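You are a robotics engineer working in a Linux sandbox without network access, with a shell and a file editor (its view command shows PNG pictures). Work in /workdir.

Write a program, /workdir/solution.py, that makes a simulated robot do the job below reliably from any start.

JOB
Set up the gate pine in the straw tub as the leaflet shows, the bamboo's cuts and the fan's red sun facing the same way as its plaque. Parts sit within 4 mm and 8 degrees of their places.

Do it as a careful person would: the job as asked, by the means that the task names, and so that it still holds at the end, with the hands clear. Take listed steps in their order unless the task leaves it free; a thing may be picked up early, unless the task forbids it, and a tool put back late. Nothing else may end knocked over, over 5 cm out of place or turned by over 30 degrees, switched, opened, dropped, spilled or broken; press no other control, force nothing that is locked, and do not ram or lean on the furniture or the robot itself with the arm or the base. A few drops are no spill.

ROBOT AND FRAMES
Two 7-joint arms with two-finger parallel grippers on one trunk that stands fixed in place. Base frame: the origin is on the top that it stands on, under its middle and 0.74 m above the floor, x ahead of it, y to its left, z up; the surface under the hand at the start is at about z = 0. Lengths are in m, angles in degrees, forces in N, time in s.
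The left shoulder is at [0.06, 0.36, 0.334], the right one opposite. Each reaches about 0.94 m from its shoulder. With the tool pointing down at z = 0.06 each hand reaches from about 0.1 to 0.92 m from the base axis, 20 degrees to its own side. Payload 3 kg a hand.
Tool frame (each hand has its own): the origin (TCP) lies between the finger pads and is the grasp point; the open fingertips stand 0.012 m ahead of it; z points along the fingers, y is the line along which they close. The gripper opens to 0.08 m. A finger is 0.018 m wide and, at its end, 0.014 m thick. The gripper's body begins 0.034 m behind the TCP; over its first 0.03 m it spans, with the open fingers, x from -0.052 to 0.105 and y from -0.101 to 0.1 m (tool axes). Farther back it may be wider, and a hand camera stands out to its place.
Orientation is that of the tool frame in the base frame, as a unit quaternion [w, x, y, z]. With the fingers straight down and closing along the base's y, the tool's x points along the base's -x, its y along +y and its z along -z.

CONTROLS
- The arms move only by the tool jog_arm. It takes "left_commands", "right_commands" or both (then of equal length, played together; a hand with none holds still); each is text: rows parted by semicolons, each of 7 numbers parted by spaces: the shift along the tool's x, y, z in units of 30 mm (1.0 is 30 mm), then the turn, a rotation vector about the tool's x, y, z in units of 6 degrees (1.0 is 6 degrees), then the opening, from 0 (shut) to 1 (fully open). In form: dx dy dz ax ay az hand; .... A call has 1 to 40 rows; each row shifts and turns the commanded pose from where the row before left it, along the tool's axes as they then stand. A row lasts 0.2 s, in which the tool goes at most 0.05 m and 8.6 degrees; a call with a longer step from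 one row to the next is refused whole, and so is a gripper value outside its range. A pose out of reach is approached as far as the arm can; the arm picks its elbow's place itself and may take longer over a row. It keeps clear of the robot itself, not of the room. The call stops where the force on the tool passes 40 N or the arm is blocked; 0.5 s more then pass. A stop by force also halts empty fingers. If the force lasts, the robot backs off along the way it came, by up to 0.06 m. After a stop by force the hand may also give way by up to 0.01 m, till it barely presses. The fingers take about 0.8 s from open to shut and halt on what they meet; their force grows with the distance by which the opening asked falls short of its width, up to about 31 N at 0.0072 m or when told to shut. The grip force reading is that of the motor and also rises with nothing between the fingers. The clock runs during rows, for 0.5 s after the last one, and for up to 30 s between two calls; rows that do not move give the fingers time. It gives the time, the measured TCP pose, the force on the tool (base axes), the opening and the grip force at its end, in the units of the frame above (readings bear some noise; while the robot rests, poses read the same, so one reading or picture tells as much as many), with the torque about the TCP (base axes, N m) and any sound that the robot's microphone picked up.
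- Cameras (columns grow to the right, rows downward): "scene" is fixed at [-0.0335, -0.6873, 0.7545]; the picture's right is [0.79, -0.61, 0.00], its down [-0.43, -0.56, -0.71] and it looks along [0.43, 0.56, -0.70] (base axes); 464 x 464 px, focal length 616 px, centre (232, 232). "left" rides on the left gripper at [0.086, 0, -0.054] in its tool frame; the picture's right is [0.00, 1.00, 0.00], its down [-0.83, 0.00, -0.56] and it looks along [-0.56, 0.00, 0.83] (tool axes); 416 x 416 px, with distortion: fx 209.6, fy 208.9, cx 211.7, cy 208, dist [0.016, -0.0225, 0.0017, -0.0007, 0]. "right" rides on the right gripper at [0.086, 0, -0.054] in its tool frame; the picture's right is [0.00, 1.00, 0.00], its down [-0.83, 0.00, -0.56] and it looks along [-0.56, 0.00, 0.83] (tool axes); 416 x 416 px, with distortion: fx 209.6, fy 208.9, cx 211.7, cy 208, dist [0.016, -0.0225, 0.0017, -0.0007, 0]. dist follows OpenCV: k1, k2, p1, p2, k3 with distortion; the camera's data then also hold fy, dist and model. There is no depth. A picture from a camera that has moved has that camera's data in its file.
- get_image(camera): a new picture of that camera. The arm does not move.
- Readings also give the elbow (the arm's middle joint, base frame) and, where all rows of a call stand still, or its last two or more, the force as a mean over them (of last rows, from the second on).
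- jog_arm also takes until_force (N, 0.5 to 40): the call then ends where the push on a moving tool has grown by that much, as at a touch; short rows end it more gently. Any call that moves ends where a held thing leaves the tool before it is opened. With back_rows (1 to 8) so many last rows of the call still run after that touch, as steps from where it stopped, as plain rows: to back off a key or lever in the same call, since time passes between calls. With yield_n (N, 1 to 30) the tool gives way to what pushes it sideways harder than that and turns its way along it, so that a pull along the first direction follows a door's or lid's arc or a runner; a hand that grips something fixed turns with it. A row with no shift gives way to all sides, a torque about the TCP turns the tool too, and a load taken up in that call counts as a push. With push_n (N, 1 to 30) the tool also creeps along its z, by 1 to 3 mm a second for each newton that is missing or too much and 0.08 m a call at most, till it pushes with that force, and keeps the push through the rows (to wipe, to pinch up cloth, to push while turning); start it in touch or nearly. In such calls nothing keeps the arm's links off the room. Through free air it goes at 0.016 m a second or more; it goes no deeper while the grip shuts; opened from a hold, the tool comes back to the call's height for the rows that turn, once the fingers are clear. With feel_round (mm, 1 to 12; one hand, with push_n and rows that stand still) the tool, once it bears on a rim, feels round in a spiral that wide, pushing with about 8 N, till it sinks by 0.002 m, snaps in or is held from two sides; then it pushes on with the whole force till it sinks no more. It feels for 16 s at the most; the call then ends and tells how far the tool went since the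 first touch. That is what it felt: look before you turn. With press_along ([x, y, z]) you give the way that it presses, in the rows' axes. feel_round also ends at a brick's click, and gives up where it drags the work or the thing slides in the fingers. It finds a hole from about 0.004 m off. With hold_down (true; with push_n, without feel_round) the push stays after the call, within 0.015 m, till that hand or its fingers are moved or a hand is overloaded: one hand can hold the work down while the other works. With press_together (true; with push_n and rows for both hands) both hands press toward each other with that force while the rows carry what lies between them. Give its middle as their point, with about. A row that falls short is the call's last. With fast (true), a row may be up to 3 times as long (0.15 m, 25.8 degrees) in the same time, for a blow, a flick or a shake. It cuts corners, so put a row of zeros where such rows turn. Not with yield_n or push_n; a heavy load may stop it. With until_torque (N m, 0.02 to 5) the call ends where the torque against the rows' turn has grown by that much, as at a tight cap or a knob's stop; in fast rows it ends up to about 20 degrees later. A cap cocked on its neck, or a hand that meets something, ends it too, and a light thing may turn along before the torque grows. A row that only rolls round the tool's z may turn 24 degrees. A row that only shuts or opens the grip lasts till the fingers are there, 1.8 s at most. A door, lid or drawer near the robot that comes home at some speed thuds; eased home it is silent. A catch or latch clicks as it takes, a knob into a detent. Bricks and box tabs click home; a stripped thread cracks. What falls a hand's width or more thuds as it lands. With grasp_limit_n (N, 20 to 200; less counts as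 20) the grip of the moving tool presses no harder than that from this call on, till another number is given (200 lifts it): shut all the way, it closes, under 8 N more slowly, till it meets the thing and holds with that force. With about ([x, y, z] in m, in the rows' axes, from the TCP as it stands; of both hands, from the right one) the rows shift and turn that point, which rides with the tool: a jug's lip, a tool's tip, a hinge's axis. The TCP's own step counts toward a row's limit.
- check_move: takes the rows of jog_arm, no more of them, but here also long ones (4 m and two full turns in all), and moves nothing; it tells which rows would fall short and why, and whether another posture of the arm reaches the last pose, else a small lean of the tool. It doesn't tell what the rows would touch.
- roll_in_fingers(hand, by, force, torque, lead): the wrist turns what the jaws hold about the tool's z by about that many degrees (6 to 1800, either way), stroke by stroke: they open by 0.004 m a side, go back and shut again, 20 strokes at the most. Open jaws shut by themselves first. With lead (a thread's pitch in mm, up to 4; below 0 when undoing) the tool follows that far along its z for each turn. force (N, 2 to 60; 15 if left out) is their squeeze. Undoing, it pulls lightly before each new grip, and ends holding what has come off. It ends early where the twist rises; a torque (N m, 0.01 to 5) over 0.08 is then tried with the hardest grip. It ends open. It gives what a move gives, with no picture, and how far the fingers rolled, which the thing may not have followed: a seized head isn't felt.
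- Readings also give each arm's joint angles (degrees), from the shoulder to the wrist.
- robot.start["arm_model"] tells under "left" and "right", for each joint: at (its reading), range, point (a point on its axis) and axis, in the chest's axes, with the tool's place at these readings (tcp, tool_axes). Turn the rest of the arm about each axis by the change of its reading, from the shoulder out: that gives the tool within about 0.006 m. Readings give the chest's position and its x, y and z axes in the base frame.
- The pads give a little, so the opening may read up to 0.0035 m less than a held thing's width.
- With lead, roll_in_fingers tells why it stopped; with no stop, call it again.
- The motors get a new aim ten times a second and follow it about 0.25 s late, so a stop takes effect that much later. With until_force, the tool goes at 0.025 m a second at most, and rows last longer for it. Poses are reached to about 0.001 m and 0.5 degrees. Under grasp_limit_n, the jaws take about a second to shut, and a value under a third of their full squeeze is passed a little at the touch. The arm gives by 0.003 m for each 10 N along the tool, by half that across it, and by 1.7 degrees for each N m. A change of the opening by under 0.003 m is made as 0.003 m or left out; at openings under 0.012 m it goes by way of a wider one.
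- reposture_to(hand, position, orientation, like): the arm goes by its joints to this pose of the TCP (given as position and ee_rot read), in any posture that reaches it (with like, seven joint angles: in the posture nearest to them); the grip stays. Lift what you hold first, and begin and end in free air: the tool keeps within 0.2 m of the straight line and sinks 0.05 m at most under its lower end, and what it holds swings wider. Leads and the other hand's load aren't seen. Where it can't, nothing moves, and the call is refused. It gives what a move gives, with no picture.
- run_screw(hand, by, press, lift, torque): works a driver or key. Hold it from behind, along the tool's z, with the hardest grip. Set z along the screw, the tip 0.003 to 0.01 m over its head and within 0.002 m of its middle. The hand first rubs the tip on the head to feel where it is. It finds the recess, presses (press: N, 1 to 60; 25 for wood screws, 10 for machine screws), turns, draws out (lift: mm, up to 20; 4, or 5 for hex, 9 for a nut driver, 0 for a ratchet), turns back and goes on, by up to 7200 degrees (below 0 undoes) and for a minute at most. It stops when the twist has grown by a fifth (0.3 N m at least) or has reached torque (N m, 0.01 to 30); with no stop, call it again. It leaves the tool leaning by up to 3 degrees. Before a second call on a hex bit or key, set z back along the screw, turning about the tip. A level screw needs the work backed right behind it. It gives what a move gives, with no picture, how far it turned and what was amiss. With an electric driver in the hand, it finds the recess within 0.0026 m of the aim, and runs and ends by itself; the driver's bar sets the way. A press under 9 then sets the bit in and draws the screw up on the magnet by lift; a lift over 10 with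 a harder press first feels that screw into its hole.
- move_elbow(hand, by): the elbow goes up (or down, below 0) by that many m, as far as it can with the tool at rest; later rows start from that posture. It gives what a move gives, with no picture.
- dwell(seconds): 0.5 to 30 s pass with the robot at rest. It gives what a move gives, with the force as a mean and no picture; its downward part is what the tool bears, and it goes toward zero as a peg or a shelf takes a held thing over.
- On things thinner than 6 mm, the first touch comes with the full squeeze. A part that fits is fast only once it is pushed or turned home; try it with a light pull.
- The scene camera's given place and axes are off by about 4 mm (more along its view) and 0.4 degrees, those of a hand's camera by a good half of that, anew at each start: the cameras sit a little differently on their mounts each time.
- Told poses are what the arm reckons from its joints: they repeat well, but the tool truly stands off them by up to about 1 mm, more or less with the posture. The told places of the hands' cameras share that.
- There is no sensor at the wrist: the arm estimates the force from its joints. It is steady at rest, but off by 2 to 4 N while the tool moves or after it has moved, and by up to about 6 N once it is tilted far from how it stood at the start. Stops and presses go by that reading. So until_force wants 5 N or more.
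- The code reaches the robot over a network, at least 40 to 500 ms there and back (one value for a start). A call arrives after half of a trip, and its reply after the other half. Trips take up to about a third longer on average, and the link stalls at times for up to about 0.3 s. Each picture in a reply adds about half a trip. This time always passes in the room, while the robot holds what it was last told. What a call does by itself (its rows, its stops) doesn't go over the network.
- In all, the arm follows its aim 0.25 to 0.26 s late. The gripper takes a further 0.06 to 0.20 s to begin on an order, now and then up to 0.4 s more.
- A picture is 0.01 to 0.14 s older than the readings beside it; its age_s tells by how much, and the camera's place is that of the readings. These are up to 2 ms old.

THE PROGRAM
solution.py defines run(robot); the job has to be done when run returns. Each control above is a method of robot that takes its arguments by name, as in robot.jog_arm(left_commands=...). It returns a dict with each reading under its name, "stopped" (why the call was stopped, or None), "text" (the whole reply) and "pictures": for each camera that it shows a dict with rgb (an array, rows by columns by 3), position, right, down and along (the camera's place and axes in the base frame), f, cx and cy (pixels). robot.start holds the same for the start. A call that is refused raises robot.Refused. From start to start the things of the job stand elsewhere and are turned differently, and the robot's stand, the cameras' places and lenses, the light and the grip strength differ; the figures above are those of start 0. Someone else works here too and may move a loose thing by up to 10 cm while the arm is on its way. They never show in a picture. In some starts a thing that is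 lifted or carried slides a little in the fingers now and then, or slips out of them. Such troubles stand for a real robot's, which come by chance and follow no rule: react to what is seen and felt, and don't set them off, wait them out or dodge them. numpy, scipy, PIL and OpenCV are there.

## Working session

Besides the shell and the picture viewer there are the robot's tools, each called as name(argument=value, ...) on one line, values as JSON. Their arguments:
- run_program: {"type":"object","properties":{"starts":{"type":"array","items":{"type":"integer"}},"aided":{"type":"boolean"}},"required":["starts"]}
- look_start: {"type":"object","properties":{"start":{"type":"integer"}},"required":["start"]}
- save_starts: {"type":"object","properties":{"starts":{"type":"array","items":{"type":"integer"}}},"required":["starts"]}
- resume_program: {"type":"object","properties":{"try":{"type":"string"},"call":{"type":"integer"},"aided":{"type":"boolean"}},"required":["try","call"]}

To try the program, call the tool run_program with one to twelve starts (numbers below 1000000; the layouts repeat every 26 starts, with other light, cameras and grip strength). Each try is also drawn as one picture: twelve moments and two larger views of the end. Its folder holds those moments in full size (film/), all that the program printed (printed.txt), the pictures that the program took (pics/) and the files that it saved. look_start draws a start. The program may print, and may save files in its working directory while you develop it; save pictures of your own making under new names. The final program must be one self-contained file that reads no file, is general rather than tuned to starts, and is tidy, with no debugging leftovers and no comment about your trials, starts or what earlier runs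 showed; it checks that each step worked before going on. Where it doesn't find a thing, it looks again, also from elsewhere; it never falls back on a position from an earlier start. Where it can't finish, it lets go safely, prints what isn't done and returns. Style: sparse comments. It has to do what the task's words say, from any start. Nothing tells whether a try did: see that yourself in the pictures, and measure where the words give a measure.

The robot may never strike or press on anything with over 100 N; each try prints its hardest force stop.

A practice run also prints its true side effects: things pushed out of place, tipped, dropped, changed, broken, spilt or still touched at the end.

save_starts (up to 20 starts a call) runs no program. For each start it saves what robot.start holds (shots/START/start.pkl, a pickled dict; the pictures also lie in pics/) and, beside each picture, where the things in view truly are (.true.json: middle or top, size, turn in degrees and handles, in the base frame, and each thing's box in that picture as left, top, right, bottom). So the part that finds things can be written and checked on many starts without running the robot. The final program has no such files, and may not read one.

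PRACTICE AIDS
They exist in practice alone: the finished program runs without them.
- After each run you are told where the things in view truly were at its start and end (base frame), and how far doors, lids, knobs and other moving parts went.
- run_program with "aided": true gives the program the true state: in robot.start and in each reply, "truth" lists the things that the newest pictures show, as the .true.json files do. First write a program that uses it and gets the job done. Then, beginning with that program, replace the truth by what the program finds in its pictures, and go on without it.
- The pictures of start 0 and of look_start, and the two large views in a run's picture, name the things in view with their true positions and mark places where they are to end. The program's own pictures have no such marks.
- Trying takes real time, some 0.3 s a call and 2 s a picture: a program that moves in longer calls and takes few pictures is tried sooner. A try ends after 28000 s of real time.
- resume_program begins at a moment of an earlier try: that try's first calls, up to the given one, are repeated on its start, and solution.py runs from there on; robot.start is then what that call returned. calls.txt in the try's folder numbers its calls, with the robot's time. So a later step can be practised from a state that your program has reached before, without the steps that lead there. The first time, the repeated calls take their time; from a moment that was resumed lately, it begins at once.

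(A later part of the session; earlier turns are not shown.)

```bash
cd /workdir; cat src/e_cell.py src/e_look.py tools/stub.py
```

```text
# ---------------------------------------------------------------- moving

class Cell:
    """The robot, what it knows of the table, and safe moves among those things."""

    def __init__(self, robot):
        self.robot = robot
        self.left, self.right = self.arms = [Arm(name, robot.start) for name in ("left", "right")]
        self.things, self.tub = [], None
        scene = robot.start["pictures"]["scene"]["position"]
        self.fixed = [TABLE, rod(scene - 0.03 * Z, scene + 0.08 * Z, 0.05)] + POST
        self.walls = list(WALLS)
        self.unknown = [UNSEEN]
        self.refused = []

    def other(self, arm):
        return self.right if arm is self.left else self.left

    def surroundings(self, skip=()):
        things = [s for thing in self.things if thing not in skip for s in thing.solids()]
        return self.fixed + self.walls + self.unknown + things

    def obstacles(self, arm, skip=(), partner=None):
        """All that the arm must keep clear of, with the other arm as it stands or in the given posture."""
        other = self.other(arm)
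        body = other.solids() + other.reserved if partner is None else other.solids(partner, OPEN)
        return self.surroundings([*skip, arm.held]) + other.base + body

    def carried(self, arm):
        """The balls of the hand and of what it holds."""
        held = moved(inverse(arm.grip), arm.held.shape) if arm.held else []
        return balls_of(hand_solids(arm.width) + held)

    def note(self, reply):
        for arm in self.arms:
            arm.read(reply)
            if arm.held:
                arm.held.pose = arm.tool @ inverse(arm.grip)
        for arm in self.arms:
            if arm.held and arm.opening == 0 and arm.width < 0.0008:
                part, arm.held = arm.held, None
                part.lost = True
                raise Trouble(f"the {part.kind} slipped out of the {arm.name} hand")
        return reply["stopped"]

    def play(self, arm, rows, **options):
        text = ";".join(" ".join(f"{v:.4f}" for v in [*row, arm.opening]) for row in rows)
        try:
            return self.note(self.robot.jog_arm(**{arm.name + "_commands": text}, **options))
        except self.robot.Refused as refusal:
            raise Trouble(f"the {arm.name} arm refused a move: {refusal}")

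    def jog(self, arm, tools, step=0.015, turn=4 * DEG, **options):
        """Straight moves through the tool poses; gives the reason if the arm was stopped."""
        rows, last = [], arm.tool
        for goal in tools:
            for T in between(last, goal, step, turn):
                D = inverse(last) @ T
                rows.append([*place(D) / 0.03, *to_vector(axes(D)) / (6 * DEG)])
                last = T
        for k in range(0, len(rows), 40):
            stopped = self.play(arm, rows[k:k + 40], **options)
            if stopped:
                return stopped
        return None

    def glide(self, arm, tools, **options):
        """A jog that has to get there."""
        stopped = self.jog(arm, tools, **options)
        if stopped or length(place(arm.tool) - place(tools[-1])) > 0.005:
            raise Trouble(f"the {arm.name} arm did not get through: {stopped}")

    def set_fingers(self, arm, width):
        arm.opening = float(np.clip(width / OPEN, 0, 1))
        self.play(arm, np.zeros((2, 6)))

    def hop(self, arm, q, splits=3):
        T = arm.frames(q)[7]
        x, y, z, w = Rotation.from_matrix(axes(T)).as_quat().tolist()
        try:
            reply = self.robot.reposture_to(hand=arm.name, position=place(T).tolist(),
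                                            orientation=[w, x, y, z], like=(q / DEG).tolist())
        except self.robot.Refused as refusal:
            if not splits:
                self.refused.append((arm, q))
                raise Blocked(f"the {arm.name} arm refused a move: {refusal}")
            self.hop(arm, (arm.q + q) / 2, splits - 1)
            return self.hop(arm, q, splits - 1)
        stopped = self.note(reply)
        if stopped or length(place(arm.tool) - place(T)) > 0.01:
            raise Trouble(f"the {arm.name} arm was stopped on its way: {stopped}")

    def hops(self, arm, start, goal):
        """Splits a joint move until the tool stays near the straight line in each piece."""
        t = np.linspace(0, 1, 15)[:, None]
        p = place(arm.frames(start + t * (goal - start))[7])
        stray, sink = length(p - (p[0] + t * (p[-1] - p[0]))).max(), min(p[0, 2], p[-1, 2]) - p[:, 2].min()
        if stray < 0.12 and sink < 0.025 and abs(goal - start).max() < 170 * DEG:
            return [goal]
        middle = (start + goal) / 2
        return self.hops(arm, start, middle) + self.hops(arm, middle, goal)

    def straight_out(self, arm, q, balls, solids):
        """A short straight move from the posture to where there is more room: its tool pose and posture."""
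        T, room = arm.frames(q)[7], arm.room(q[None], balls, solids)[0]
        if room > 0.04:
            return None, q
        ways = unit(np.array([Z, -T[:3, 2], Z - T[:3, 2], 0.5 * Z + X, 0.5 * Z - X, 0.5 * Z + Y, 0.5 * Z - Y]))
        tools = shifted(T, np.arange(0.01, 0.101, 0.01)[:, None, None] * ways)
        path, good = arm.follow(np.tile(q, (len(ways), 1)), tools, each=True)
        rooms = np.where(good, arm.room(path, balls, solids), -1)
        clear = np.minimum.accumulate(rooms) > room - 0.002
        gain = np.where(clear, np.minimum(rooms, 0.042) - 0.05 * length(place(tools) - place(T)), -1)
        best = np.unravel_index(gain.argmax(), gain.shape)
        return (tools[best], path[best]) if gain[best] > room + 0.004 else (None, q)

    def travel(self, arm, goal):
        """To a posture: straight out of any narrow place, by the joints through free air, and straight in."""
        if joint_distance(arm.q, goal) < 0.01:
            return
        balls, solids = self.carried(arm), self.obstacles(arm)
        out, start = self.straight_out(arm, arm.q, balls, solids)
        into, end = self.straight_out(arm, goal, balls, solids)
        path = joint_path(arm, start, end, balls, solids)
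        if path is None:
            self.refused.append((arm, goal))
            raise Blocked(f"no clear way for the {arm.name} arm")
        if out is not None:
            self.glide(arm, [out])
        for a, b in zip([arm.q] + path, path):
            for q in self.hops(arm, a, b):
                self.hop(arm, q)
        if into is not None:
            self.glide(arm, [arm.frames(goal)[7]])

    def rest(self, arm):
        if joint_distance(arm.q, REST) < 0.15:
            return
        try:
            self.travel(arm, REST)
        except Blocked:
            self.travel(self.other(arm), REST)
            self.travel(arm, REST)

    def shunned(self, arm, q):
        """A price on postures like those that could not be reached."""
        return sum(5 * np.maximum(1 - joint_distance(q, bad) / 0.6, 0) for who, bad in self.refused if who is arm)

    def nearest_posture(self, arm, tools, cost=0.0, margin=0.03, like=None):
        """Of the postures with room to spare at these tool poses, the one that is cheapest to go to."""
        solids, balls = self.obstacles(arm), self.carried(arm)
        keep = np.flatnonzero(gap(tools, balls, solids) > margin)
        q, index = arm.postures(tools[keep], (14 if len(keep) > 20 else 5) * DEG)
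        price = np.broadcast_to(cost, len(tools))[keep[index]] + joint_distance(q, arm.q if like is None else like) \
            + 0.4 * joint_distance(q, REST) + 2 * (1 - arm.ease(q)) + self.shunned(arm, q)
        order = np.argsort(price)
        for k in range(0, min(len(order), 3000), 150):
            some = order[k:k + 150]
            good = np.flatnonzero(arm.room(q[some], balls, solids) > margin * 0.8)
            if len(good):
                return q[some[good[0]]], price[some[good[0]]]
        return None, np.inf


# ---------------------------------------------------------------- looking

CAMERA = pose((0.086, 0, -0.054), np.c_[Y, unit(np.array([-0.827, 0, -0.562])), unit(np.array([-0.562, 0, 0.827]))])


def aimed(at, target, roll):
    """Tool poses that put the hand's camera at a place and the target above the fingers in its picture."""
    along = unit(target - at)
    level = unit(np.cross(along, X) + 1e-6 * Y)
    R = np.stack([level, np.cross(along, level), along], -1) @ rot(2, roll) @ rot(0, -10 * DEG)
    return pose(at, R) @ inverse(CAMERA)


def landmarks(thing):
    """Points of a thing that a good view shows."""
    kind = thing.kind
    if kind == "tub":
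        points = np.array([hole for name, hole in HOLES.items() if name != "ring"])
    elif kind == "ring":
        points = circle(RING_RADIUS, n=8)
    else:
        whole = POLES[kind] if kind in POLES else FAN_LENGTH if kind == "fan" else SPRIGS[kind][1]
        points = np.array([0, 0.05, 0.15, 0.3, 0.5, 0.75, 0.85, 0.97])[:, None] * whole * Z
    return apply(thing.pose, points)


class Viewer(Cell):
    def in_sight(self, eyes, points, solids):
        """For each eye and point, whether nothing hides it."""
        way = eyes[:, None] - points
        reach = np.minimum(np.arange(0.012, 0.36, 0.008), length(way)[..., None] - 0.01)
        ray = points[:, None] + unit(way)[:, :, None] * reach[..., None]
        return distance(ray, solids, 0.004).min(-1) > 0.002

    def view(self, arm, thing, before=()):
        """A posture from which the arm's camera sees the thing well, from another side than before; its price."""
        points, axis = landmarks(thing), thing.pose[:3, 2]
        other = self.other(arm)
        solids = self.surroundings([thing]) + other.base + other.solids()
        points = points[distance(points, [s for t in self.things if t is not thing for s in t.solids()], 0.01) > -0.002]
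        target = (points.min(0) + points.max(0)) / 2
        reach = max(0.15, 1.7 * length(points - target).max())
        up, around, far = product((-10, 8, 24, 40, 56, 72), range(0, 360, 15), (1, 1.3, 1.7)).T
        ways = rot(2, around * DEG) @ rot(1, -up * DEG) @ X
        eyes = target + reach * far[:, None] * ways
        cost = 14 * (1 - self.in_sight(eyes, points, solids).mean(-1)) + 3 * (far - 1) + 2 * (up < 20)
        along = abs(ways @ axis)
        cost += 10 * np.maximum(0.75 - along, 0) if thing.kind in ("tub", "ring") else 10 * np.maximum(along - 0.7, 0)
        if (thing.kind in POLES or thing.kind == "fan") and not before:
            cost += 4 * np.maximum(0.6 + ways @ thing.pose[:3, 1], 0)
        for eye in before:
            across = [unit(v - (v @ axis)[..., None] * axis) for v in (ways, eye - target)]
            apart = angle_between(ways, eye - target) if thing.kind in ("tub", "ring") else angle_between(*across)
            cost += 10 * np.maximum(0.85 - np.sin(apart), 0)
        cost[gap(pose(eyes), np.array([[0, 0, 0, 0.02]]), self.obstacles(arm)) < 0.03] = np.inf
        order = np.argsort(cost)[:np.isfinite(cost).sum()]
        for some in np.split(order, [50, 130]):
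            pick, roll = product(some, range(0, 360, 30)).reshape(-1, 2).T
            pick = pick.astype(int)
            tools = aimed(eyes[pick], target, roll * DEG)
            seen = apply(inverse(tools @ CAMERA), points)
            u, v = seen[..., 0] / seen[..., 2], seen[..., 1] / seen[..., 2]
            outside = ((abs(u) > 0.85) | (v < -0.85) | (v > np.where(abs(u) < 0.2, 0.6, 0.22))).mean(-1)
            q, price = self.nearest_posture(arm, tools, cost[pick] + 14 * outside)
            if q is not None:
                return q, price
        return None, np.inf

    def examine(self, thing, arm=None, count=2):
        """Pictures of the thing from different sides, by the given arm or the one better placed."""
        shots = []
        for _ in range(count + 2):
            if len(shots) == count:
                break
            before = [shot.eye for shot in shots]
            free = [arm] if arm else [a for a in self.arms if not a.held]
            (q, price), viewer = min(((self.view(a, thing, before), a) for a in free), key=lambda v: v[0][1])
            if q is None:
                break
            try:
                if not viewer.held and viewer.width < 0.07:
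                    self.rest(viewer) if viewer.room(viewer.q[None], hand_balls(OPEN), self.obstacles(viewer)) < 0.01 else None
                    self.set_fingers(viewer, OPEN)
                self.travel(viewer, q)
            except Blocked as trouble:
                print("VIEW", trouble)
                continue
            shots.append(self.snap(viewer))
        if not shots:
            raise Trouble(f"no view of the {thing.kind}")
        return shots


import pickle
LOG=[]
class Shot:
    def __init__(s,pic): s.eye=np.array(pic['position']); s.pic=pic
class Watcher(Viewer):
    truth=[]; tag=''
    def snap(self,arm):
        r=self.robot.get_image(camera=arm.name); self.truth=merge_truth(self.truth,r.get('truth')); self.now=r.get('truth')
        LOG.append(dict(tag=self.tag,arm=arm.name,pic=r['pictures'][arm.name],truth=list(self.truth),now=self.now,tool={a.name:a.tool for a in self.arms},q={a.name:a.q for a in self.arms},width={a.name:a.width for a in self.arms},
                        things=[(t.kind,t.pose,t.done,[a.name for a in self.arms if a.held is t]) for t in self.things]))
        return Shot(r['pictures'][arm.name])
    def survey(self):
        c=self; c.truth=merge_truth([],c.robot.start['truth']); c.tag='survey'
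        for a in c.arms: c.jog(a,[shifted(a.tool,[-.03,0,max(.4-a.tool[2,3],0)])],step=.04)
        for a in c.arms: c.rest(a)
        for a in c.arms:
            s=-a.side
            for at,to,roll in (((.33,.24*s,.48),(.22,.22*s,0),180),((.38,.33*s,.5),(.42,.33*s,0),0),((.45,.07*s,.5),(.43,.05*s,0),0)):
                d=np.array([-30,-15,0,15,30]); q,_=c.nearest_posture(a,aimed(np.array([at]*5),np.array(to),(d+roll)*DEG),abs(d)/30)
                c.travel(a,q); c.snap(a)
            c.rest(a)
        c.things=[Thing(*true_pose(t)) for t in c.truth]; c.unknown=[]; c.tub=[t for t in c.things if t.kind=='tub'][0]
        pot=[t for t in c.things if t.kind=='pot']; tw=[t for t in c.things if t.kind=='twine']
        d=place(pot[0].pose)-[.66,.53,0] if pot else place(tw[0].pose)-[.66,-.51,0] if tw else np.zeros(3)
        c.walls=[box((.8+d[0],1.5),(-1.5,1.5),(0,2)),box((-1,1),(.685+d[1],1.5),(0,2))]
        c.tag='cal'
        for a in c.arms: c.examine(c.tub,a,3); c.rest(a)
    def from_truth(self,thing):
        Ts=[true_pose(t)[1] for t in self.now if KINDS.get(t['name'])==thing.kind]
        if not Ts: return 1.
        T=min(Ts,key=lambda T:length(place(T)-place(thing.pose))); d=length(place(T)-place(thing.pose))
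        if thing.round and abs(T[2,2])>.9 and thing.kind!='ring': T=pose(place(T),axes(thing.pose))
        thing.pose=T; return d
    def locate(self,thing):
        self.tag='locate '+thing.kind
        if thing.lost:
            for a in self.arms: self.rest(a); self.snap(a); self.from_truth(thing)
            thing.lost=False
        self.examine(thing); self.from_truth(thing)
    def stays(self,arm,thing):
        self.tag='stays '+thing.kind; self.snap(arm); return self.from_truth(thing)<.004
    def gauge(self,holder,fresh=True):
        self.tag='gauge '+holder.held.kind; o=self.other(holder); part=holder.held
        if fresh: self.examine(part,o)
        else: self.snap(o)
        ts=[t for t in self.now if KINDS.get(t['name'])==part.kind]
        half=0 if part.kind=='ring' else ts[0]['size'][2]/2 if ts else 0
        mid=apply(part.pose,half*Z[None])[0]
        if not ts: return 0
        t=min(ts,key=lambda t:length(mid-t['centre'])); d=np.array(t['centre'])-mid
        print('   gauge',part.kind,np.round(d*1000),'tilt',t['tilt'],round(np.arccos(part.pose[2,2])/DEG),'yaw',t['yaw'],round(heading(part.pose)/DEG))
        if length(d)>.002: part.pose=shifted(part.pose,d); holder.grip=inverse(part.pose)@holder.tool
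        return length(d)*(length(d)>.002)
    def check(self,part,arm=None):
        self.tag='check '+part.kind; self.examine(part,arm); self.from_truth(part)
        t=min([t for t in self.now if KINDS.get(t['name'])==part.kind],key=lambda t:length(place(part.pose)[:2]-t['centre'][:2]))
        print('   placed',part.kind,np.round((place(part.pose)-place(self.seat(part)))*1000),'tilt',t['tilt'],'yaw',round(wrap(t['yaw']*DEG-heading(self.tub.pose))/DEG))
def finish(robot):
    pickle.dump(dict(log=LOG,start=robot.start),open('data.pkl','wb'))
```

```bash
cd /workdir; cat src/f_grasp.py src/g_job.py
```

```text
# ---------------------------------------------------------------- planning grips

TURN_ANGLES = np.arange(0, 360, 10) * DEG
TURNS = spin(TURN_ANGLES)
APPROACH, RETREAT, HOVER = 0.065, 0.035, 0.012
GAPE, LOOSE = 0.014, 0.008
HANDOVER_PRICE, DROP_PRICE = 3.0, 60.0

# Tool poses in the part's frame, by style and by turn about the part's axis.
Grips = namedtuple("Grips", "poses width cost")
Way = namedtuple("Way", "arm grip width start track price")


def grip_styles(part):
    """Rows of: pose, width between the fingers, cost for each turn."""
    def style(point, lean, roll, short, width, cost=0.0, tilt=0):
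        R = rot(1, (lean + 180) * DEG) @ rot(2, roll * DEG) @ rot(1, tilt * DEG)
        return back(pose(point, R), short), width, cost + 0 * TURN_ANGLES

    kind = part.kind
    if kind == "ring":
        for lean, roll, tilt in product((0, 56, 64, 72, 80), (90, -90), (-20, 0, 20)):
            yield style(RING_RADIUS * X, lean, roll, 0.003 if lean else 0.0075, 2 * ROPE_RADIUS, abs(tilt) / 20, tilt)
    elif kind in POLES:
        whole = POLES[kind]
        heights = np.r_[whole - 0.031, np.arange(whole - CUT_HEIGHT, 0.02, -0.022)]
        for height, lean, roll in product(heights, (25, 38, 50, 64, 77, 90, 110), (0, 180)):
            reach = whole - CUT_HEIGHT / 2 * (1 + abs(np.cos(TURN_ANGLES))) - height
            cost = np.where(reach > 0.002, 0.4 * (reach < 0.008), np.inf)
            yield style(height * Z, lean, roll, 0.004 * (lean > 60), 2 * POLE_RADIUS, cost)
    else:
        for height, lean, roll in product(np.arange(part.stem - 0.01, 0.009, -0.012), range(60, 136, 15), (0, 180)):
            yield style(height * Z, lean, roll, 0.003, 2 * STEM_RADIUS, 0.2)
            if height < 0.03 or height > part.stem - 0.02 or kind == "fan":
                yield style(height * Z, lean, roll, 0.0075, 2 * STEM_RADIUS, 1.0)
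    if kind == "fan":
        flat = np.where(abs(np.sin(TURN_ANGLES)) < 0.01, 0, np.inf)
        for lean, roll, short in product(range(0, 91, 15), (0, 180), (0.003, 0.014)):
            yield style((FAN_LENGTH - 0.016) * Z, lean, roll, short, BLADE, flat if lean > 40 or short < 0.01 else np.inf)
    if kind in SPRIGS:
        stem, whole, radius = SPRIGS[kind]
        middle, half = (stem + whole) / 2 * Z, (whole - stem) / 2
        for lean, roll in product((15, 30, 42, 54, 66, 78, 90, 110), (0, 180)):
            yield style(middle, lean, roll, 0.002, 2 * radius, 0.6)
        for skew, roll, tilt in product((-58, -44, -28, 28, 44, 58), (0, 180), (0, 13, 26)):
            extra = max(half - radius, 0) * abs(np.sin(skew * DEG))
            yield style(middle, 90, roll + skew, 0.002, 2 * (radius + extra), 1.5 + 200 * extra, tilt)


def all_grips(part):
    poses, width, cost = map(np.array, zip(*grip_styles(part)))
    poses, width = TURNS @ poses[:, None], np.repeat(width[:, None], len(TURNS), 1)
    cost[hand_gap(poses, width + LOOSE, part.shape) < 0.0025] = np.inf
    keep = np.isfinite(cost).any(1)
    return Grips(poses[keep], width[keep], cost[keep])


def pinch(room):
    """The price of having little room."""
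    return np.where(room > 0.002, 5 * np.maximum(1 - room / 0.014, 0) ** 2, np.inf)


def crowding(grips, grip, width):
    """The price of having one hand at each of the grips while the other has the given one."""
    live = np.isfinite(grips.cost)
    poses, widths = grips.poses[live], grips.width[live] + GAPE
    room = np.min([hand_gap(back(poses, by), widths, moved(back(grip, own), hand_solids(width + GAPE)))
                   for by, own in ((0, 0), (0.025, 0), (0, 0.025))], axis=0)
    apart = angle_between(poses[:, :3, 2], grip[:3, 2])
    price = np.full(live.shape, np.inf)
    price[live] = pinch(room) + np.maximum(110 * DEG - apart, 0)
    return price


def any_turn(price, part):
    return np.broadcast_to(price.min(1, keepdims=True), price.shape) if part.round else price


def cheapest(price, count):
    """Indices of some cheap grips that are not much alike."""
    price = price.copy()
    for _ in range(count):
        style, turn = np.unravel_index(price.argmin(), price.shape)
        if np.isinf(price[style, turn]):
            break
        yield style, turn
        price[style, np.cos(TURN_ANGLES - TURN_ANGLES[turn])[:price.shape[1]] > 0.8] += 2
        price[style, turn] = np.inf
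        price[max(style - 4, 0):style + 5] += 0.4


class Options:
    """One track of straight tool moves for each grip; tracks are priced roughly and checked on demand."""

    def __init__(self, arm, grips, tracks, gapes, solids):
        self.arm, self.grips, self.gapes, self.solids = arm, grips, gapes, solids
        self.tracks = tracks.reshape(len(tracks), -1, 4, 4)
        self.ways = {}
        live = np.flatnonzero(np.isfinite(grips.cost))
        room = np.full(len(live), 0.05)
        for step in np.argsort(self.tracks[:, 0, 2, 3]):
            tools, widths = self.tracks[step, live], grips.width.flat[live] + gapes[step]
            ends = 0.01 if step in (0, len(tracks) - 1) else 0
            room = np.minimum(room, hand_gap(tools, widths, solids[1:] + arm.base) - ends)
            good = (room > 0.002) & (hand_gap(tools, widths, solids[:1]) > 0.0002)
            live, room = live[good], room[good]
        self.cost = np.full(grips.cost.size, np.inf)
        self.cost[live] = grips.cost.flat[live] + pinch(room)
        q, index = arm.postures(self.tracks[len(tracks) // 2, live], 20 * DEG)
        price = np.full(grips.cost.size, np.inf)
        np.minimum.at(price, live[index], self.posture_cost(q, arm.link_room(q, solids)))
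        self.price = (price + self.cost).reshape(grips.cost.shape)

    def posture_cost(self, q, room):
        tight = np.where(room > 0.012, 80 * np.maximum(0.035 - room, 0), np.inf)
        return 0.3 * joint_distance(q, REST) + 3 * (1 - self.arm.ease(q)) + tight

    def way(self, index):
        """The checked way for a grip, or None; its price is put right."""
        k = np.ravel_multi_index(index, self.price.shape)
        if k not in self.ways:
            arm, track, width = self.arm, self.tracks[:, k], self.grips.width[index]
            hand = hand_balls(width + GAPE)
            q = now = arm.postures(track[:1])[0]
            price = np.zeros(len(q))
            for step in range(len(track)):
                if not len(q):
                    break
                path, good = arm.follow(now, between(track[max(step - 1, 0)], track[step], 0.025, 8 * DEG))
                now = path[-1]
                room = np.minimum(arm.link_room(now, self.solids), arm.own_room(now, hand))
                price = np.maximum(price, self.posture_cost(now, room))
                q, now, price = (v[good & np.isfinite(price)] for v in (q, now, price))
            self.price[index] = total = price.min(initial=np.inf) + self.cost[k]
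            self.ways[k] = Way(arm, self.grips.poses[index], width, q[price.argmin()], track, total) if len(q) else None
        return self.ways[k]

    def best(self, extra=0.0):
        """Index of the cheapest grip that holds up, or None."""
        for _ in range(200):
            total = self.price + extra
            index = np.unravel_index(total.argmin(), total.shape)
            if np.isinf(total[index]):
                break
            known = np.ravel_multi_index(index, total.shape) in self.ways
            if self.way(index) and known:
                return index
        return None


class Planner(Watcher):
    def pick_options(self, arm, part, grips):
        tools = part.pose @ grips.poses
        upright = part.pose[2, 2] > 0.9 and part.kind != "ring"
        rise = part.pose[:3, 2] * 0.06 if upright else 0.07 * Z
        level = abs(tools[..., 2, 2:3]) < 0.7
        first = shifted(back(tools, np.where(level[..., 0], RETREAT + 0.01, APPROACH)), level * 0.03 * Z)
        tracks = np.array([first, back(tools, RETREAT), back(tools, 0.015), tools,
                           shifted(tools, rise / 2), shifted(tools, rise)])
        return Options(arm, grips, tracks, [GAPE] * 4 + [0] * 2, self.obstacles(arm, [part], REST))

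    def seat(self, part):
        return self.tub.pose @ pose(HOLES[part.hole] - part.depth * Z)

    def place_options(self, arm, part, grips):
        solids = self.obstacles(arm, [part], REST)
        seated = self.seat(part) @ grips.poses
        live, drop = np.isfinite(grips.cost), np.zeros(grips.cost.shape)
        heights = np.arange(0, part.most_drop + 0.001, 0.005)
        room = np.array([hand_gap(shifted(seated[live], h * Z), grips.width[live] + LOOSE, solids) for h in heights])
        drop[live] = heights[(DROP_PRICE * heights[:, None] + pinch(room)).argmin(0)]
        tools = shifted(seated, drop[..., None] * Z)
        if part.kind == "ring":
            above = shifted(seated, (self.highest() + HOVER + 0.005 - TUB_TOP) * Z)
            aside = shifted(above, 0.025 * Z)
        else:
            above = shifted(seated, (part.depth + HOVER) * Z)
            aside = shifted(above, axes(self.tub.pose) @ (0.022 * unit(HOLES[part.hole] * [1, 1, 0]) + 0.025 * Z))
        down = [pose(place(above) + t * (place(tools) - place(above)), axes(tools)) for t in (0, 0.33, 0.66)]
        out = -tools[..., :3, 2]
        out = np.where(place(grips.poses)[..., 2:] > part.stem, unit(out + 1.5 * Z), out)
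        away = [shifted(tools, out * by) for by in (0, 0.015, RETREAT)]
        tracks = np.array([aside] + down + away + [shifted(away[-1], 0.025 * Z)])
        grips = grips._replace(cost=grips.cost + DROP_PRICE * drop)
        return Options(arm, grips, tracks, [0] * 4 + [LOOSE] * 4, solids)

    def highest(self):
        return max([TUB_TOP] + [t.pose[2, 3] + POLES[t.kind] for t in self.things if t.kind in POLES and t.done])

    def worth(self, part, grips, places, arm, relays):
        """For each grip of the arm, the price of placing the part from it with so many handovers at most."""
        for _ in range(4):
            for index in list(cheapest(places[arm].price, 5)):
                places[arm].way(index)
        price = places[arm].price
        if relays:
            onward = self.worth(part, grips, places, self.other(arm), relays - 1)
            for index in cheapest(onward[:, :1] if part.round else onward, 6):
                relay = crowding(grips, grips.poses[index], grips.width[index]) + onward[index]
                price = np.minimum(price, relay + HANDOVER_PRICE + grips.cost)
        return any_turn(price, part)

    def plan_pick(self, part):
        """The pick that leads to the part's place most easily, and the whole price."""
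        grips = all_grips(part)
        picks = {arm: self.pick_options(arm, part, grips) for arm in self.arms}
        places = {arm: self.place_options(arm, part, grips) for arm in self.arms}
        best = None, np.inf
        for relays, arm in itertools.product(range(3), self.arms):
            if best[1] < 2 + HANDOVER_PRICE * relays:
                break
            worth = self.worth(part, grips, places, arm, relays)
            for _ in range(40):
                index = picks[arm].best(worth)
                if index is None or relays:
                    break
                before = worth[index]
                places[arm].way((index[0], places[arm].price[index[0]].argmin()) if part.round else index)
                worth = any_turn(places[arm].price, part).copy()
                if worth[index] <= before:
                    break
            if index is not None and picks[arm].price[index] + worth[index] < best[1]:
                best = picks[arm].way(index), picks[arm].price[index] + worth[index]
        return best

    def plan_place(self, arm):
        part = arm.held
        poses = (TURNS if part.round else TURNS[:1]) @ arm.grip[None, None]
        places = self.place_options(arm, part, Grips(poses, np.full(poses.shape[:2], arm.span), np.zeros(poses.shape[:2])))
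        index = places.best()
        return None if index is None else places.way(index)

    def plan_handover(self, giver):
        """The giver's posture and the taker's way for passing the part on towards its place."""
        part, taker = giver.held, self.other(giver)
        grips = all_grips(part)
        places = {arm: self.place_options(arm, part, grips) for arm in self.arms}
        crowded = crowding(grips, giver.grip, giver.span)
        for relays in range(3):
            price = crowded + self.worth(part, grips, places, taker, relays)
            for index in cheapest(price, 8):
                last = (index[0], places[taker].price[index[0]].argmin()) if part.round else index
                found = (relays or places[taker].way(last)) and self.meeting(giver, taker, grips.poses[index])
                if found:
                    return found[0], Way(taker, grips.poses[index], grips.width[index], found[1], None, price[index])
        return None, None

    def meeting(self, giver, taker, taking):
        """Postures of both arms, in free air, from which the taker can close in on its grip."""
        grip = giver.grip
        across = unit(grip[:3, 2] - taking[:3, 2])
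        level = unit(np.cross(across, np.eye(3)[np.argmin(abs(across))]))
        x, z, swing, yaw = product((0.36, 0.48), (0.4, 0.48), range(0, 360, 20), (-30, 0, 30)).T
        R = rot(2, (yaw + 90 * giver.side - 90) * DEG) @ rot(1, swing * DEG) \
            @ np.array([np.cross(across, level), across, level])
        where = pose(np.c_[x, 0 * x, z], R) @ pose(-(place(grip) + place(taking)) / 2)
        hand, best = hand_balls(0.05), []
        for arm, tools in ((giver, where @ grip), (taker, back(where @ taking, APPROACH))):
            solids = self.surroundings([giver.held]) + self.other(arm).base
            q, index = arm.postures(tools, 20 * DEG)
            price = 0.3 * joint_distance(q, REST) + 3 * (1 - arm.ease(q))
            price[(gap(tools, hand, solids)[index] < 0.04) | (arm.link_room(q, solids) < 0.04)] = np.inf
            least, posture = np.full(len(tools), np.inf), np.zeros((len(tools), 7))
            order = np.argsort(-price)
            least[index[order]], posture[index[order]] = price[order], q[order]
            best.append((least, posture))
        total = best[0][0] + best[1][0]
        for k in np.argsort(total)[:12]:
            if np.isinf(total[k]):
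                break
            give, take = best[0][1][k], best[1][1][k]
            path, near = taker.follow(take, between(back(where[k] @ taking, APPROACH), where[k] @ taking, 0.025, 1))
            away = giver.follow(give, between(where[k] @ grip, back(where[k] @ grip, APPROACH), 0.025, 1))[1]
            apart = min(taker.link_room(path, giver.solids(give)).min(), giver.link_room(give, taker.solids(path[-1])))
            if near and away and min(apart, giver.own_room(give, hand), taker.own_room(take, hand)) > 0.025:
                return give, take
        return None


# ---------------------------------------------------------------- the job

class Job(Planner):
    def take(self, part, way, track):
        """Closes in along the track and grips."""
        arm = way.arm
        self.glide(arm, track, step=0.005, until_force=12)
        self.set_fingers(arm, 0)
        if arm.width < 0.0008 or abs(arm.width + 0.0015 - way.width) > 0.005 + 0.12 * way.width:
            width = arm.width
            self.set_fingers(arm, way.width + GAPE)
            self.jog(arm, track[-2::-1])
            raise Trouble(f"the {part.kind} was not between the fingers ({width})")
        arm.held, arm.grip, arm.span = part, inverse(part.pose) @ arm.tool, arm.width + 0.0015

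    def fetch(self, part):
        self.locate(part)
        way, price = self.plan_pick(part)
        if way is None:
            raise Trouble(f"no grip for the {part.kind}")
        print(f"{part.kind}: pick {way.arm.name} price {price:.1f}", np.round(place(way.grip) * 1000), round(np.arccos(-way.grip[2, 2]) / DEG))
        arm, planned = way.arm, part.pose
        self.rest(self.other(arm))
        self.set_fingers(arm, way.width + GAPE)
        self.travel(arm, way.start)
        if not self.stays(arm, part):
            raise Trouble(f"the {part.kind} has moved")
        track = part.pose @ inverse(planned) @ way.track
        self.take(part, way, track[:4])
        self.glide(arm, track[4:], step=0.008)

    def hand_over(self, giver):
        part, taker = giver.held, self.other(giver)
        for _ in range(3):
            posture, way = self.plan_handover(giver)
            if way is None:
                raise Trouble(f"no way to pass the {part.kind} on")
            print("   handover", taker.name, np.round(place(way.grip) * 1000), round(np.arccos(-way.grip[2, 2]) / DEG), f"{way.price:.1f}")
            self.rest(taker)
            self.travel(giver, posture)
            if self.gauge(giver) < 0.006:
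                break
        tool = part.pose @ way.grip
        track = back(tool, np.array([APPROACH, 0.02, 0]))
        self.set_fingers(taker, way.width + GAPE)
        start = self.nearest_posture(taker, track[:1], margin=0.012, like=way.start)[0]
        if start is None:
            raise Trouble(f"the {taker.name} arm does not reach the {part.kind}")
        self.travel(taker, start)
        self.take(part, way, track)
        giver.held = None
        self.set_fingers(giver, giver.span + GAPE)
        self.glide(giver, [back(giver.tool, APPROACH)], step=0.008)

    def insert(self, arm, way):
        """Brings the held part over its place, lets the other camera gauge it there, and lowers it."""
        part, observer = arm.held, self.other(arm)
        self.rest(observer)
        self.travel(arm, way.start)
        path = arm.follow(arm.q, way.track[1:])[0]
        arm.reserved = [s for q in path[::2] for s in arm.solids(q)]
        # The part's poses along the track, in the tub's frame.
        stages = inverse(self.tub.pose) @ way.track @ inverse(arm.grip)
        if self.gauge(arm) > 0.008:
            return False

        def tool(stage):
            return self.tub.pose @ stages[stage] @ arm.grip

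        self.glide(arm, [tool(1)], step=0.005, until_force=10)
        self.glide(arm, [tool(1)])
        self.gauge(arm, fresh=False)
        stopped = self.jog(arm, [tool(1), shifted(tool(4), -0.002 * Z)], step=0.005, until_force=8)
        short = arm.tool[2, 3] - tool(4)[2, 3]
        print("   insert", bool(stopped), f"short {short * 1000:.1f}", arm.force, "drop", np.round(1000 * (stages[4][2, 3] - HOLES[part.hole][2] + part.depth)))
        if short > 0.01:
            self.glide(arm, [tool(1)])
            raise Trouble(f"the {part.kind} did not go in")
        arm.held = None
        self.set_fingers(arm, arm.span + LOOSE)
        part.pose = self.seat(part)
        self.glide(arm, [arm.tool @ inverse(way.track[4]) @ T for T in way.track[5:]], step=0.005)
        return True

    def deliver(self, part):
        for _ in range(6):
            arm = next(a for a in self.arms if a.held is part)
            way = self.plan_place(arm)
            print("   place", arm.name, way and round(way.price, 1))
            if way is None:
                self.hand_over(arm)
            elif self.insert(arm, way):
                return
        raise Trouble(f"the {part.kind} could not be brought to its place")

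    def install(self, part, hole):
        part.hole = hole
        for _ in range(4):
            try:
                if not any(arm.held is part for arm in self.arms):
                    self.fetch(part)
                self.deliver(part)
                for arm in self.arms:
                    arm.reserved = []
                self.check(part)
                part.done = True
                return True
            except Trouble as trouble:
                print("TROUBLE", trouble)
                for arm in self.arms:
                    arm.reserved = []
        return False

    def front_poles(self, medium, short):
        """The two front poles in the order that leaves the hands more room."""
        prices = []
        for first, second in ((medium, short), (short, medium)):
            first.hole, second.hole = first.kind, second.kind
            price, stood = self.plan_pick(first)[1], first.pose
            first.pose = self.seat(first)
            prices.append((price + self.plan_pick(second)[1], len(prices), first, second))
            first.pose = stood
        return min(prices)[2:]

    def work(self):
        self.survey()

        def all_of(kind):
            return [thing for thing in self.things if thing.kind == kind]

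        self.install(all_of("tall pole")[0], "tall pole")
        for pole in self.front_poles(all_of("medium pole")[0], all_of("short pole")[0]):
            self.install(pole, pole.kind)
        self.install(all_of("ring")[0], "ring")
        for pine, hole in zip(all_of("pine"), ("left pine", "right pine")):
            self.install(pine, hole)
        for kind in ("fan", "cabbage", "berry"):
            self.install(all_of(kind)[0], kind)
        for arm in self.arms:
            self.rest(arm)


def run(robot):
    Job(robot).work()
```

```bash
cd /workdir; cat tools/lib.py tools/truth.py tools/spy.py tools/fake.py tools/fakerun.py tools/st.sh; cat /tmp/t4.py /tmp/t6.py /tmp/t8.py
```

```text
import pickle,glob,sys,time,os
for _f in ['src/a_geom.py','src/b_arm.py','src/c_things.py','tools/truth.py']+(['src/d_vision.py'] if os.path.exists('/workdir/src/d_vision.py') else []): exec(compile(open('/workdir/'+_f).read(),_f,'exec'))
class Any:
    def __init__(s,*a): pass
class U(pickle.Unpickler):
    def find_class(s,m,n):
        try: return super().find_class(m,n)
        except Exception: return Any
def load(f): return U(open(f,'rb')).load()
def mosaic(ims,cols,name):
    h=max(i.shape[0] for i in ims); w=max(i.shape[1] for i in ims); W=np.zeros((h*((len(ims)+cols-1)//cols),w*cols,3),np.uint8)
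    for k,i in enumerate(ims): W[k//cols*h:k//cols*h+i.shape[0],k%cols*w:k%cols*w+i.shape[1]]=i
    cv2.imwrite('/workdir/view/'+name+'.png',W[...,::-1])
def shots_of(d,pick=lambda e:True,arms=None,things=()):
    arms=arms or {n:Arm(n,d['start']) for n in('left','right')}
    for n,a in arms.items(): a.gain=grey_gain(next(e for e in d['log'] if e['arm']==n)['pic']['rgb'])
    out=[]
    for k,e in enumerate(d['log']):
        if not pick(e): continue
        for n,a in arms.items():
            if isinstance(e['q'],dict): a.q,a.tool,a.width=e['q'][n],e['tool'][n] if isinstance(e['tool'],dict) else a.frames(e['q'][n])[7],e['width'][n] if isinstance(e['width'],dict) else .08
            elif n==e['arm']: a.q,a.tool,a.width=e['q'],e['tool'],e['width']
            else: a.q=REST
        a=arms[e['arm']]; o=arms['left' if a.name=='right' else 'right']
        s=Shot(e['pic'],a,a.solids()+a.base+o.base+o.solids()+POST,things); s.e=e; s.k=k; out.append(s)
    return out,arms
def draw(shot,items,scale=2,crop=None,edges=False):
    im=cv2.resize(np.clip(255*(shot.rgb/255)**.7,0,255).astype(np.uint8),None,fx=scale,fy=scale,interpolation=cv2.INTER_CUBIC); c=[]
    for t,T,col in items:
        shot.look_for(t); p,o,v=shot.outline(t.marks,T); u,w=shot.pixels(p); c.append(np.c_[u,w])
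        for a,b in zip(u[v],w[v]): cv2.circle(im,(int((a+.5)*scale*16-8),int((b+.5)*scale*16-8)),16,col,-1,cv2.LINE_AA,4)
    if crop:
        c=np.clip(c[0],0,416); m=(c.min(0)+c.max(0))/2*scale; h=max(np.ptp(c,axis=0).max()*scale*1.25,60); M=np.array([[crop/h,0,crop/2-m[0]*crop/h],[0,crop/h,crop/2-m[1]*crop/h]]); im=cv2.warpAffine(im,M,(crop,crop),flags=cv2.INTER_AREA)
    return im
def resid(t,s,reach=2):
    c,r,pl,w=find_edges(t,s,reach); seen=apply(inverse(s.camera)@t.pose,c); return c,((seen*pl).sum(-1)+r)*1000,w
DATA=[f for f in sorted(glob.glob('/workdir/runs/01[24]*/data.pkl'))+sorted(glob.glob('/workdir/runs/009*/data.pkl')) if f.split('/')[-2] not in('009_start50','009_start51')]
def tip(t): return apply(t.pose,np.array([0*Z,t.token]))
def err_vs(t,truth):
    """centre error (mm), tilt error, yaw error"""
    best=None
    for x in truth:
        if KINDS.get(x['name'])!=t.kind: continue
        k,T=true_pose(x)
        if t.loose:
            half=0 if k=='ring' else x['size'][2]/2; e=apply(t.pose,half*Z[None])[0]-x['centre']; tl=np.arccos(np.clip(t.pose[2,2],-1,1))/DEG-x['tilt']
            if k=='ring': tl=np.arccos(min(abs(t.pose[2,2]),1))/DEG-min(x['tilt'],180-x['tilt'])
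        else: e=place(t.pose)-place(T); tl=0
        yw=0 if t.round or k in('pot','twine') else wrap(heading(t.pose)-x['yaw']*DEG)/DEG
        if 'stand' in k: yw=(yw+90)%180-90
        if best is None or length(e)<length(best[0])/1000: best=(e*1000,tl,yw)
    return best
def setup(d):
    things=[]; S,arms=shots_of(d,things=things); C=[s for s in S if s.e['tag'] in('cal','tub')]
    tub=Thing('tub',[true_pose(x)[1] for x in C[-1].e['truth'] if x['name']=='straw tub'][0]); adjust([tub],C,(8,4,2,2),list(arms.values())); return S,things,tub
KINDS={'straw tub':'tub','tall bamboo pole':'tall pole','medium bamboo pole':'medium pole','short bamboo pole':'short pole','straw rope ring':'ring','pine sprig':'pine','berry sprig':'berry','ornamental cabbage':'cabbage','gold fan':'fan','leaflet':'leaflet','sprig stand':'sprig stand','pole stand':'pole stand','clay flower pot':'pot','twine ball':'twine'}
def true_pose(t):
    k=KINDS[t['name']]; R=rot(2,t['yaw']*DEG)@rot(0,t['tilt']*DEG); c=np.array(t['centre'],float)
    off={'tub':[0,.003,-.0375],'ring':[0,0,0]}.get(k,[0,0,-t['size'][2]/2])
    return k,pose(c+R@off,R)
def merge_truth(old,new):
    out=list(old)
    for t in new or []:
        if t['name'] not in KINDS: continue
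        same=[o for o in out if o['name']==t['name']]
        if t['name']=='pine sprig':
            same=[o for o in same if np.linalg.norm(np.array(o['centre'])-t['centre'])<.03]
        out=[o for o in out if not any(o is s for s in same)]+[t]
    return out
class Spy:
    """dev only: logs every call"""
    def __init__(s,r): s.r=r; s.start=r.start; s.Refused=r.Refused; s.f=open('spy.txt','w'); s.n=0
    def __getattr__(s,name):
        def call(**k):
            short={a:(v if not isinstance(v,str) or len(v)<60 else '%d rows'%(v.count(';')+1)) for a,v in k.items() if a not in('position','orientation')}
            if 'like' in short: short['like']=np.round(short['like']).astype(int).tolist()
            try: r=getattr(s.r,name)(**k)
            except s.Refused as e: s.f.write(f'- {name} {short} REFUSED {e}\n'); raise
            s.n+=1; h=k.get('hand') or ('left' if 'left_commands' in k else 'right')
            more='' if name=='get_image' else f"t={r['time_s']} p={r[h+'_position']} q={np.round(r[h+'_joint angles']).astype(int).tolist()} w={r[h+'_gripper_width']} F={r[h+'_force']} {r.get('sound') or ''} {r['stopped'] or ''}"
            s.f.write(f'{s.n} {name} {short} {more}\n'); s.f.flush(); return r
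        return call
_print=print
SPY=[]
def print(*a):
    _print(*a)
    if SPY: SPY[0].f.write('## '+' '.join(map(str,a))+'\n')
def run(robot):
    SPY[:]=[Spy(robot)]
    try: Job(SPY[0]).work()
    finally: finish(robot)
# kinematic stand-in for the robot (no physics, no pictures); exec after the sources
import pickle, json
def layout(s):
    T=[]
    for c in ['scene','left','right']:
        T=merge_truth(T,json.load(open(f'/workdir/shots/{s}/pics/000_{c}.true.json'))['things'])
    return T
class Fake:
    class Refused(Exception): pass
    def __init__(s,n,truth=None):
        s.start=pickle.load(open(f'/workdir/shots/{n}/start.pkl','rb')); s.truth=truth or layout(n); s.start['truth']=s.truth
        s.arms={h:Arm(h,s.start) for h in('left','right')}; s.t=0; s.calls=0; s.pics=0
    def reply(s):
        s.calls+=1; r={'stopped':None,'time_s':s.t,'text':''}
        for h,a in s.arms.items():
            T=a.frames(a.q)[7]; x,y,z,w=Rotation.from_matrix(axes(T)).as_quat()
            r.update({h+'_position':place(T),h+'_ee_rot':[w,x,y,z],h+'_joint angles':a.q/DEG,h+'_gripper_width':a.width,h+'_force':[0,0,0]})
        return r
    def jog_arm(s,left_commands=None,right_commands=None,**k):
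        for h,c in(('left',left_commands),('right',right_commands)):
            if not c: continue
            a=s.arms[h]; T=a.frames(a.q)[7]
            for row in c.split(';'):
                v=np.array(row.split(),float); T=T@pose(v[:3]*.03,to_matrix(v[3:6]*6*DEG)); s.t+=.2
                q,g=a.follow(a.q,[T,T]); a.q=q[-1]; a.width=max(v[6]*.08,s.minw[h])
                if not g: print('FAKE: jog falls short',h,np.round(a.q/DEG))
        s.t+=.7; return s.reply()
    def reposture_to(s,hand,position,orientation,like):
        a=s.arms[hand]; q=np.array(like)*DEG; s.t+=.9+abs(q-a.q).max()/DEG/43; a.q=q; return s.reply()
    def get_image(s,camera):
        s.pics+=1; a=s.arms[camera]; C=a.frames(a.q)[7]@CAMERA; p=dict(s.start['pictures'][camera]); p.update(position=place(C),right=C[:3,0],down=C[:3,1],along=C[:3,2])
        return {'pictures':{camera:p},'truth':s.truth}
import sys,time,os
os.chdir('/tmp')
def from_truth(self,thing): return 0.
Watcher.from_truth=from_truth
def gauge(self,holder,fresh=True):
    if fresh: self.examine(holder.held,self.other(holder))
    return 0
Watcher.gauge=gauge
Watcher.check=lambda self,part,arm=None: self.examine(part,arm)
_take=Job.take
def take(self,part,way,track):
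    self.robot.minw[way.arm.name]=way.width-.0015; _take(self,part,way,track)
Job.take=take
_inst=Job.install
Job.install=lambda self,part,hole: _inst(self,part,hole)
for n in sys.argv[1:]:
    t=time.time(); f=Fake(int(n)); f.minw={'left':0,'right':0}
    try: run(f)
    except IndexError: print('missing part')
    print('==',n,'cpu %.0f robot %.0f calls %d pics %d'%(time.time()-t,f.t,f.calls,f.pics))
#!/bin/bash
cd /workdir; cat src/a_geom.py src/b_arm.py src/c_things.py src/e_cell.py src/f_grasp.py tools/truth.py tools/fake.py tools/study.py > /tmp/t.py
export OMP_NUM_THREADS=1 OPENBLAS_NUM_THREADS=1
A=(); B=(); i=0; for n in "$@"; do if ((i++%2)); then B+=($n); else A+=($n); fi; done
python3 /tmp/t.py "${A[@]}" > /tmp/o1 2>&1 & python3 /tmp/t.py "${B[@]}" > /tmp/o2 2>&1; wait; cat /tmp/o1 /tmp/o2 | sort -n -s -k1,1
exec(open('/workdir/tools/lib.py').read())
ims=[]
for f in DATA[int(sys.argv[1])::2]:
    d=load(f); things=[]; S,arms=shots_of(d,lambda e:e['tag'][:3] in('sur','cal','tub'),things=things); truth=S[5].e['truth']; t0=time.time()
    tub=Thing('tub',[true_pose(x)[1] for x in S[-1].e['truth'] if x['name']=='straw tub'][0]); adjust([tub],S[6:],(8,4,2,2),list(arms.values()))
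    sv=S[:6]
    for n,a in arms.items(): a.read(d['start'])
    for n,a in arms.items():
        o=arms['left' if n=='right' else 'right']; sv.append(Shot(d['start']['pictures'][n],a,a.solids()+a.base+o.base+o.solids()+POST,things))
    out=[]
    for kind in ['tub','leaflet','corner','sprig stand','pole stand','pot','twine','tall pole','medium pole','short pole','fan','ring','pine','pine','berry','cabbage']:
        t=Thing(kind)
        if kind in POLES:
            st=[x for x in things if x.kind=='pole stand'][0]
            T,sc=anneal(t,sv,(st.pose@pose(POLE_STAND_HOLES)[:,None]@spin(np.arange(0,360,15)*DEG)).reshape(-1,4,4),.003)
        elif kind=='fan':
            st=[x for x in things if x.kind=='sprig stand'][0]
            T,sc=anneal(t,sv,(st.pose@pose(np.r_[SPRIG_STAND_HOLES,SPRIG_STAND_HOLES*[-1,-1,1]])[:,None]@spin(np.arange(0,360,15)*DEG)).reshape(-1,4,4),.003)
        elif kind=='corner': T,sc=anneal(t,sv,pose(product(np.arange(.6,.9,.01),np.arange(.5,.95,.01),[0])),.006)
        else: T,sc=seek(t,sv,[s for x in things if x.kind!='corner' for s in x.solids()])
        if T is None: out.append(f'{kind}: NONE'); continue
        t.pose=T; adjust([t],sv); things.append(t); e=err_vs(t,truth); q=quality(t,sv)
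        if kind=='corner': out.append(f'corner {place(t.pose)[:2].round(3)} {heading(t.pose)/DEG:.1f} q{q:.2f}')
        else: out.append(f"{kind} s{sc:.0f} q{q:.2f} "+('?' if e is None else f"{length(e[0]):.0f}/{e[1]:.0f}/{e[2]:.0f}"+('!!!' if length(e[0])>8 or abs(e[1])>8 or abs(e[2])>10 else '')))
    print(f.split('/')[-2],'%.0fs'%(time.time()-t0),'; '.join(o for o in out if '!!' in o or 'NONE' in o or o.split()[0] in('berry','cabbage','fan')),flush=True)
exec(open('/workdir/tools/lib.py').read())
ims=[]
def setup(d):
    things=[]; S,arms=shots_of(d,things=things); C=[s for s in S if s.e['tag'] in('cal','tub')]
    tub=Thing('tub',[true_pose(x)[1] for x in C[-1].e['truth'] if x['name']=='straw tub'][0]); adjust([tub],C,(8,4,2,2),list(arms.values())); return S,things,tub
for f in DATA[5:][int(sys.argv[1])::2]:
    d=load(f); S,things,tub=setup(d); out=[]
    for a,b in zip(S,S[1:]):
        kind=a.e['tag']
        if kind!=b.e['tag'] or kind in('survey','tub') or a.e['arm']!=b.e['arm']: continue
        things[:]=[Thing(*true_pose(x)) for x in b.e['truth']]
        c=[t for t in things if t.kind==kind]; t=min(c,key=lambda t:angle_between(place(t.pose)-a.eye,a.camera[:3,2])+angle_between(place(t.pose)-b.eye,b.camera[:3,2]))
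        t.pose=nudged(t.pose,t.token,RNG.normal(size=6)*np.repeat([.003,.05],3)*t.freedom); t0=time.time()
        refit(t,[a,b]); e0=err_vs(t,b.e['truth']); D=adjust([t],[a,b])[0]; e=err_vs(t,b.e['truth'])
        out.append(f"{kind[:4]} {length(e0[0]):.1f}>{e[0].round(1)}/{e[1]:.1f}/{e[2]:.0f} q{quality(t,[a]):.2f},{quality(t,[b]):.2f}")
        if len(ims)<24: ims+=[draw(s,[(t,t.pose,(0,255,255))],2,300) for s in(a,b)]
    print(f.split('/')[-2],'; '.join(out),flush=True)
mosaic(ims[:24],6,'ab'[int(sys.argv[1])])
exec(open('/workdir/tools/lib.py').read())
ims=[]
for f in DATA[:5][int(sys.argv[1])::2]:
    d=load(f); S,things,tub=setup(d); out=[]; k=0
    while k<len(S)-1:
        a,b=S[k],S[k+1]; k+=1; tag=a.e['tag']; kind=tag.split(' ',1)[-1]
        if kind not in SPRIGS: continue
        if tag!=b.e['tag'] or tag.split()[0] not in('gauge','check'): continue
        held=[x for x in a.e['things'] if x[3]]
        if tag[0]=='g' and (not held or abs(a.e['tool'][held[0][3][0]]-b.e['tool'][held[0][3][0]]).max()>.001): continue
        k+=1; things[:]=[Thing(x[0],x[1]) for x in a.e['things']]
        tub=[x for x in things if x.kind=='tub'][0]
        if tag[0]=='g': t=things[[bool(x[3]) for x in a.e['things']].index(True)]; seeds=slips(t,a.e['tool'][held[0][3][0]])
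        else: t=min([x for x,y in zip(things,a.e['things']) if x.kind==kind and not y[2]],key=lambda x:length(place(x.pose)-place(tub.pose))); seeds=t.pose@pose(np.arange(0,.06,.003)[:,None]*Z)
        T0=t.pose; t0=time.time(); refit(t,[a,b],seeds); D=adjust([t,tub],[a,b])[0]; e=err_vs(t,b.e['now']); t0=time.time()-t0
        if e is None: continue
        bad=length(e[0])>3 or abs(e[1])>2.5 or abs(e[2])>4 and t.pose[2,2]>.9
        out.append(f"{a.k}{tag[0]} {kind[:4]} d{departure(t,t.pose,T0)*1000:.0f} {length(e[0]):.1f}({e[0]@t.pose[:3,2]:.1f})/{e[1]:.0f}/{e[2]:.0f} q{quality(t,[a]):.2f},{quality(t,[b]):.2f}"+'!!'*int(bad))
        if bad:
            for s in(a,b): im=draw(s,[(t,t.pose,(0,255,255))],2,300); cv2.putText(im,f[-11:-9]+' '+str(s.k),(5,20),0,.6,(255,0,255),2); ims.append(im)
    print(f.split('/')[-2],'; '.join(out),flush=True)
mosaic(ims[:30],6,'ab'[int(sys.argv[1])])
```

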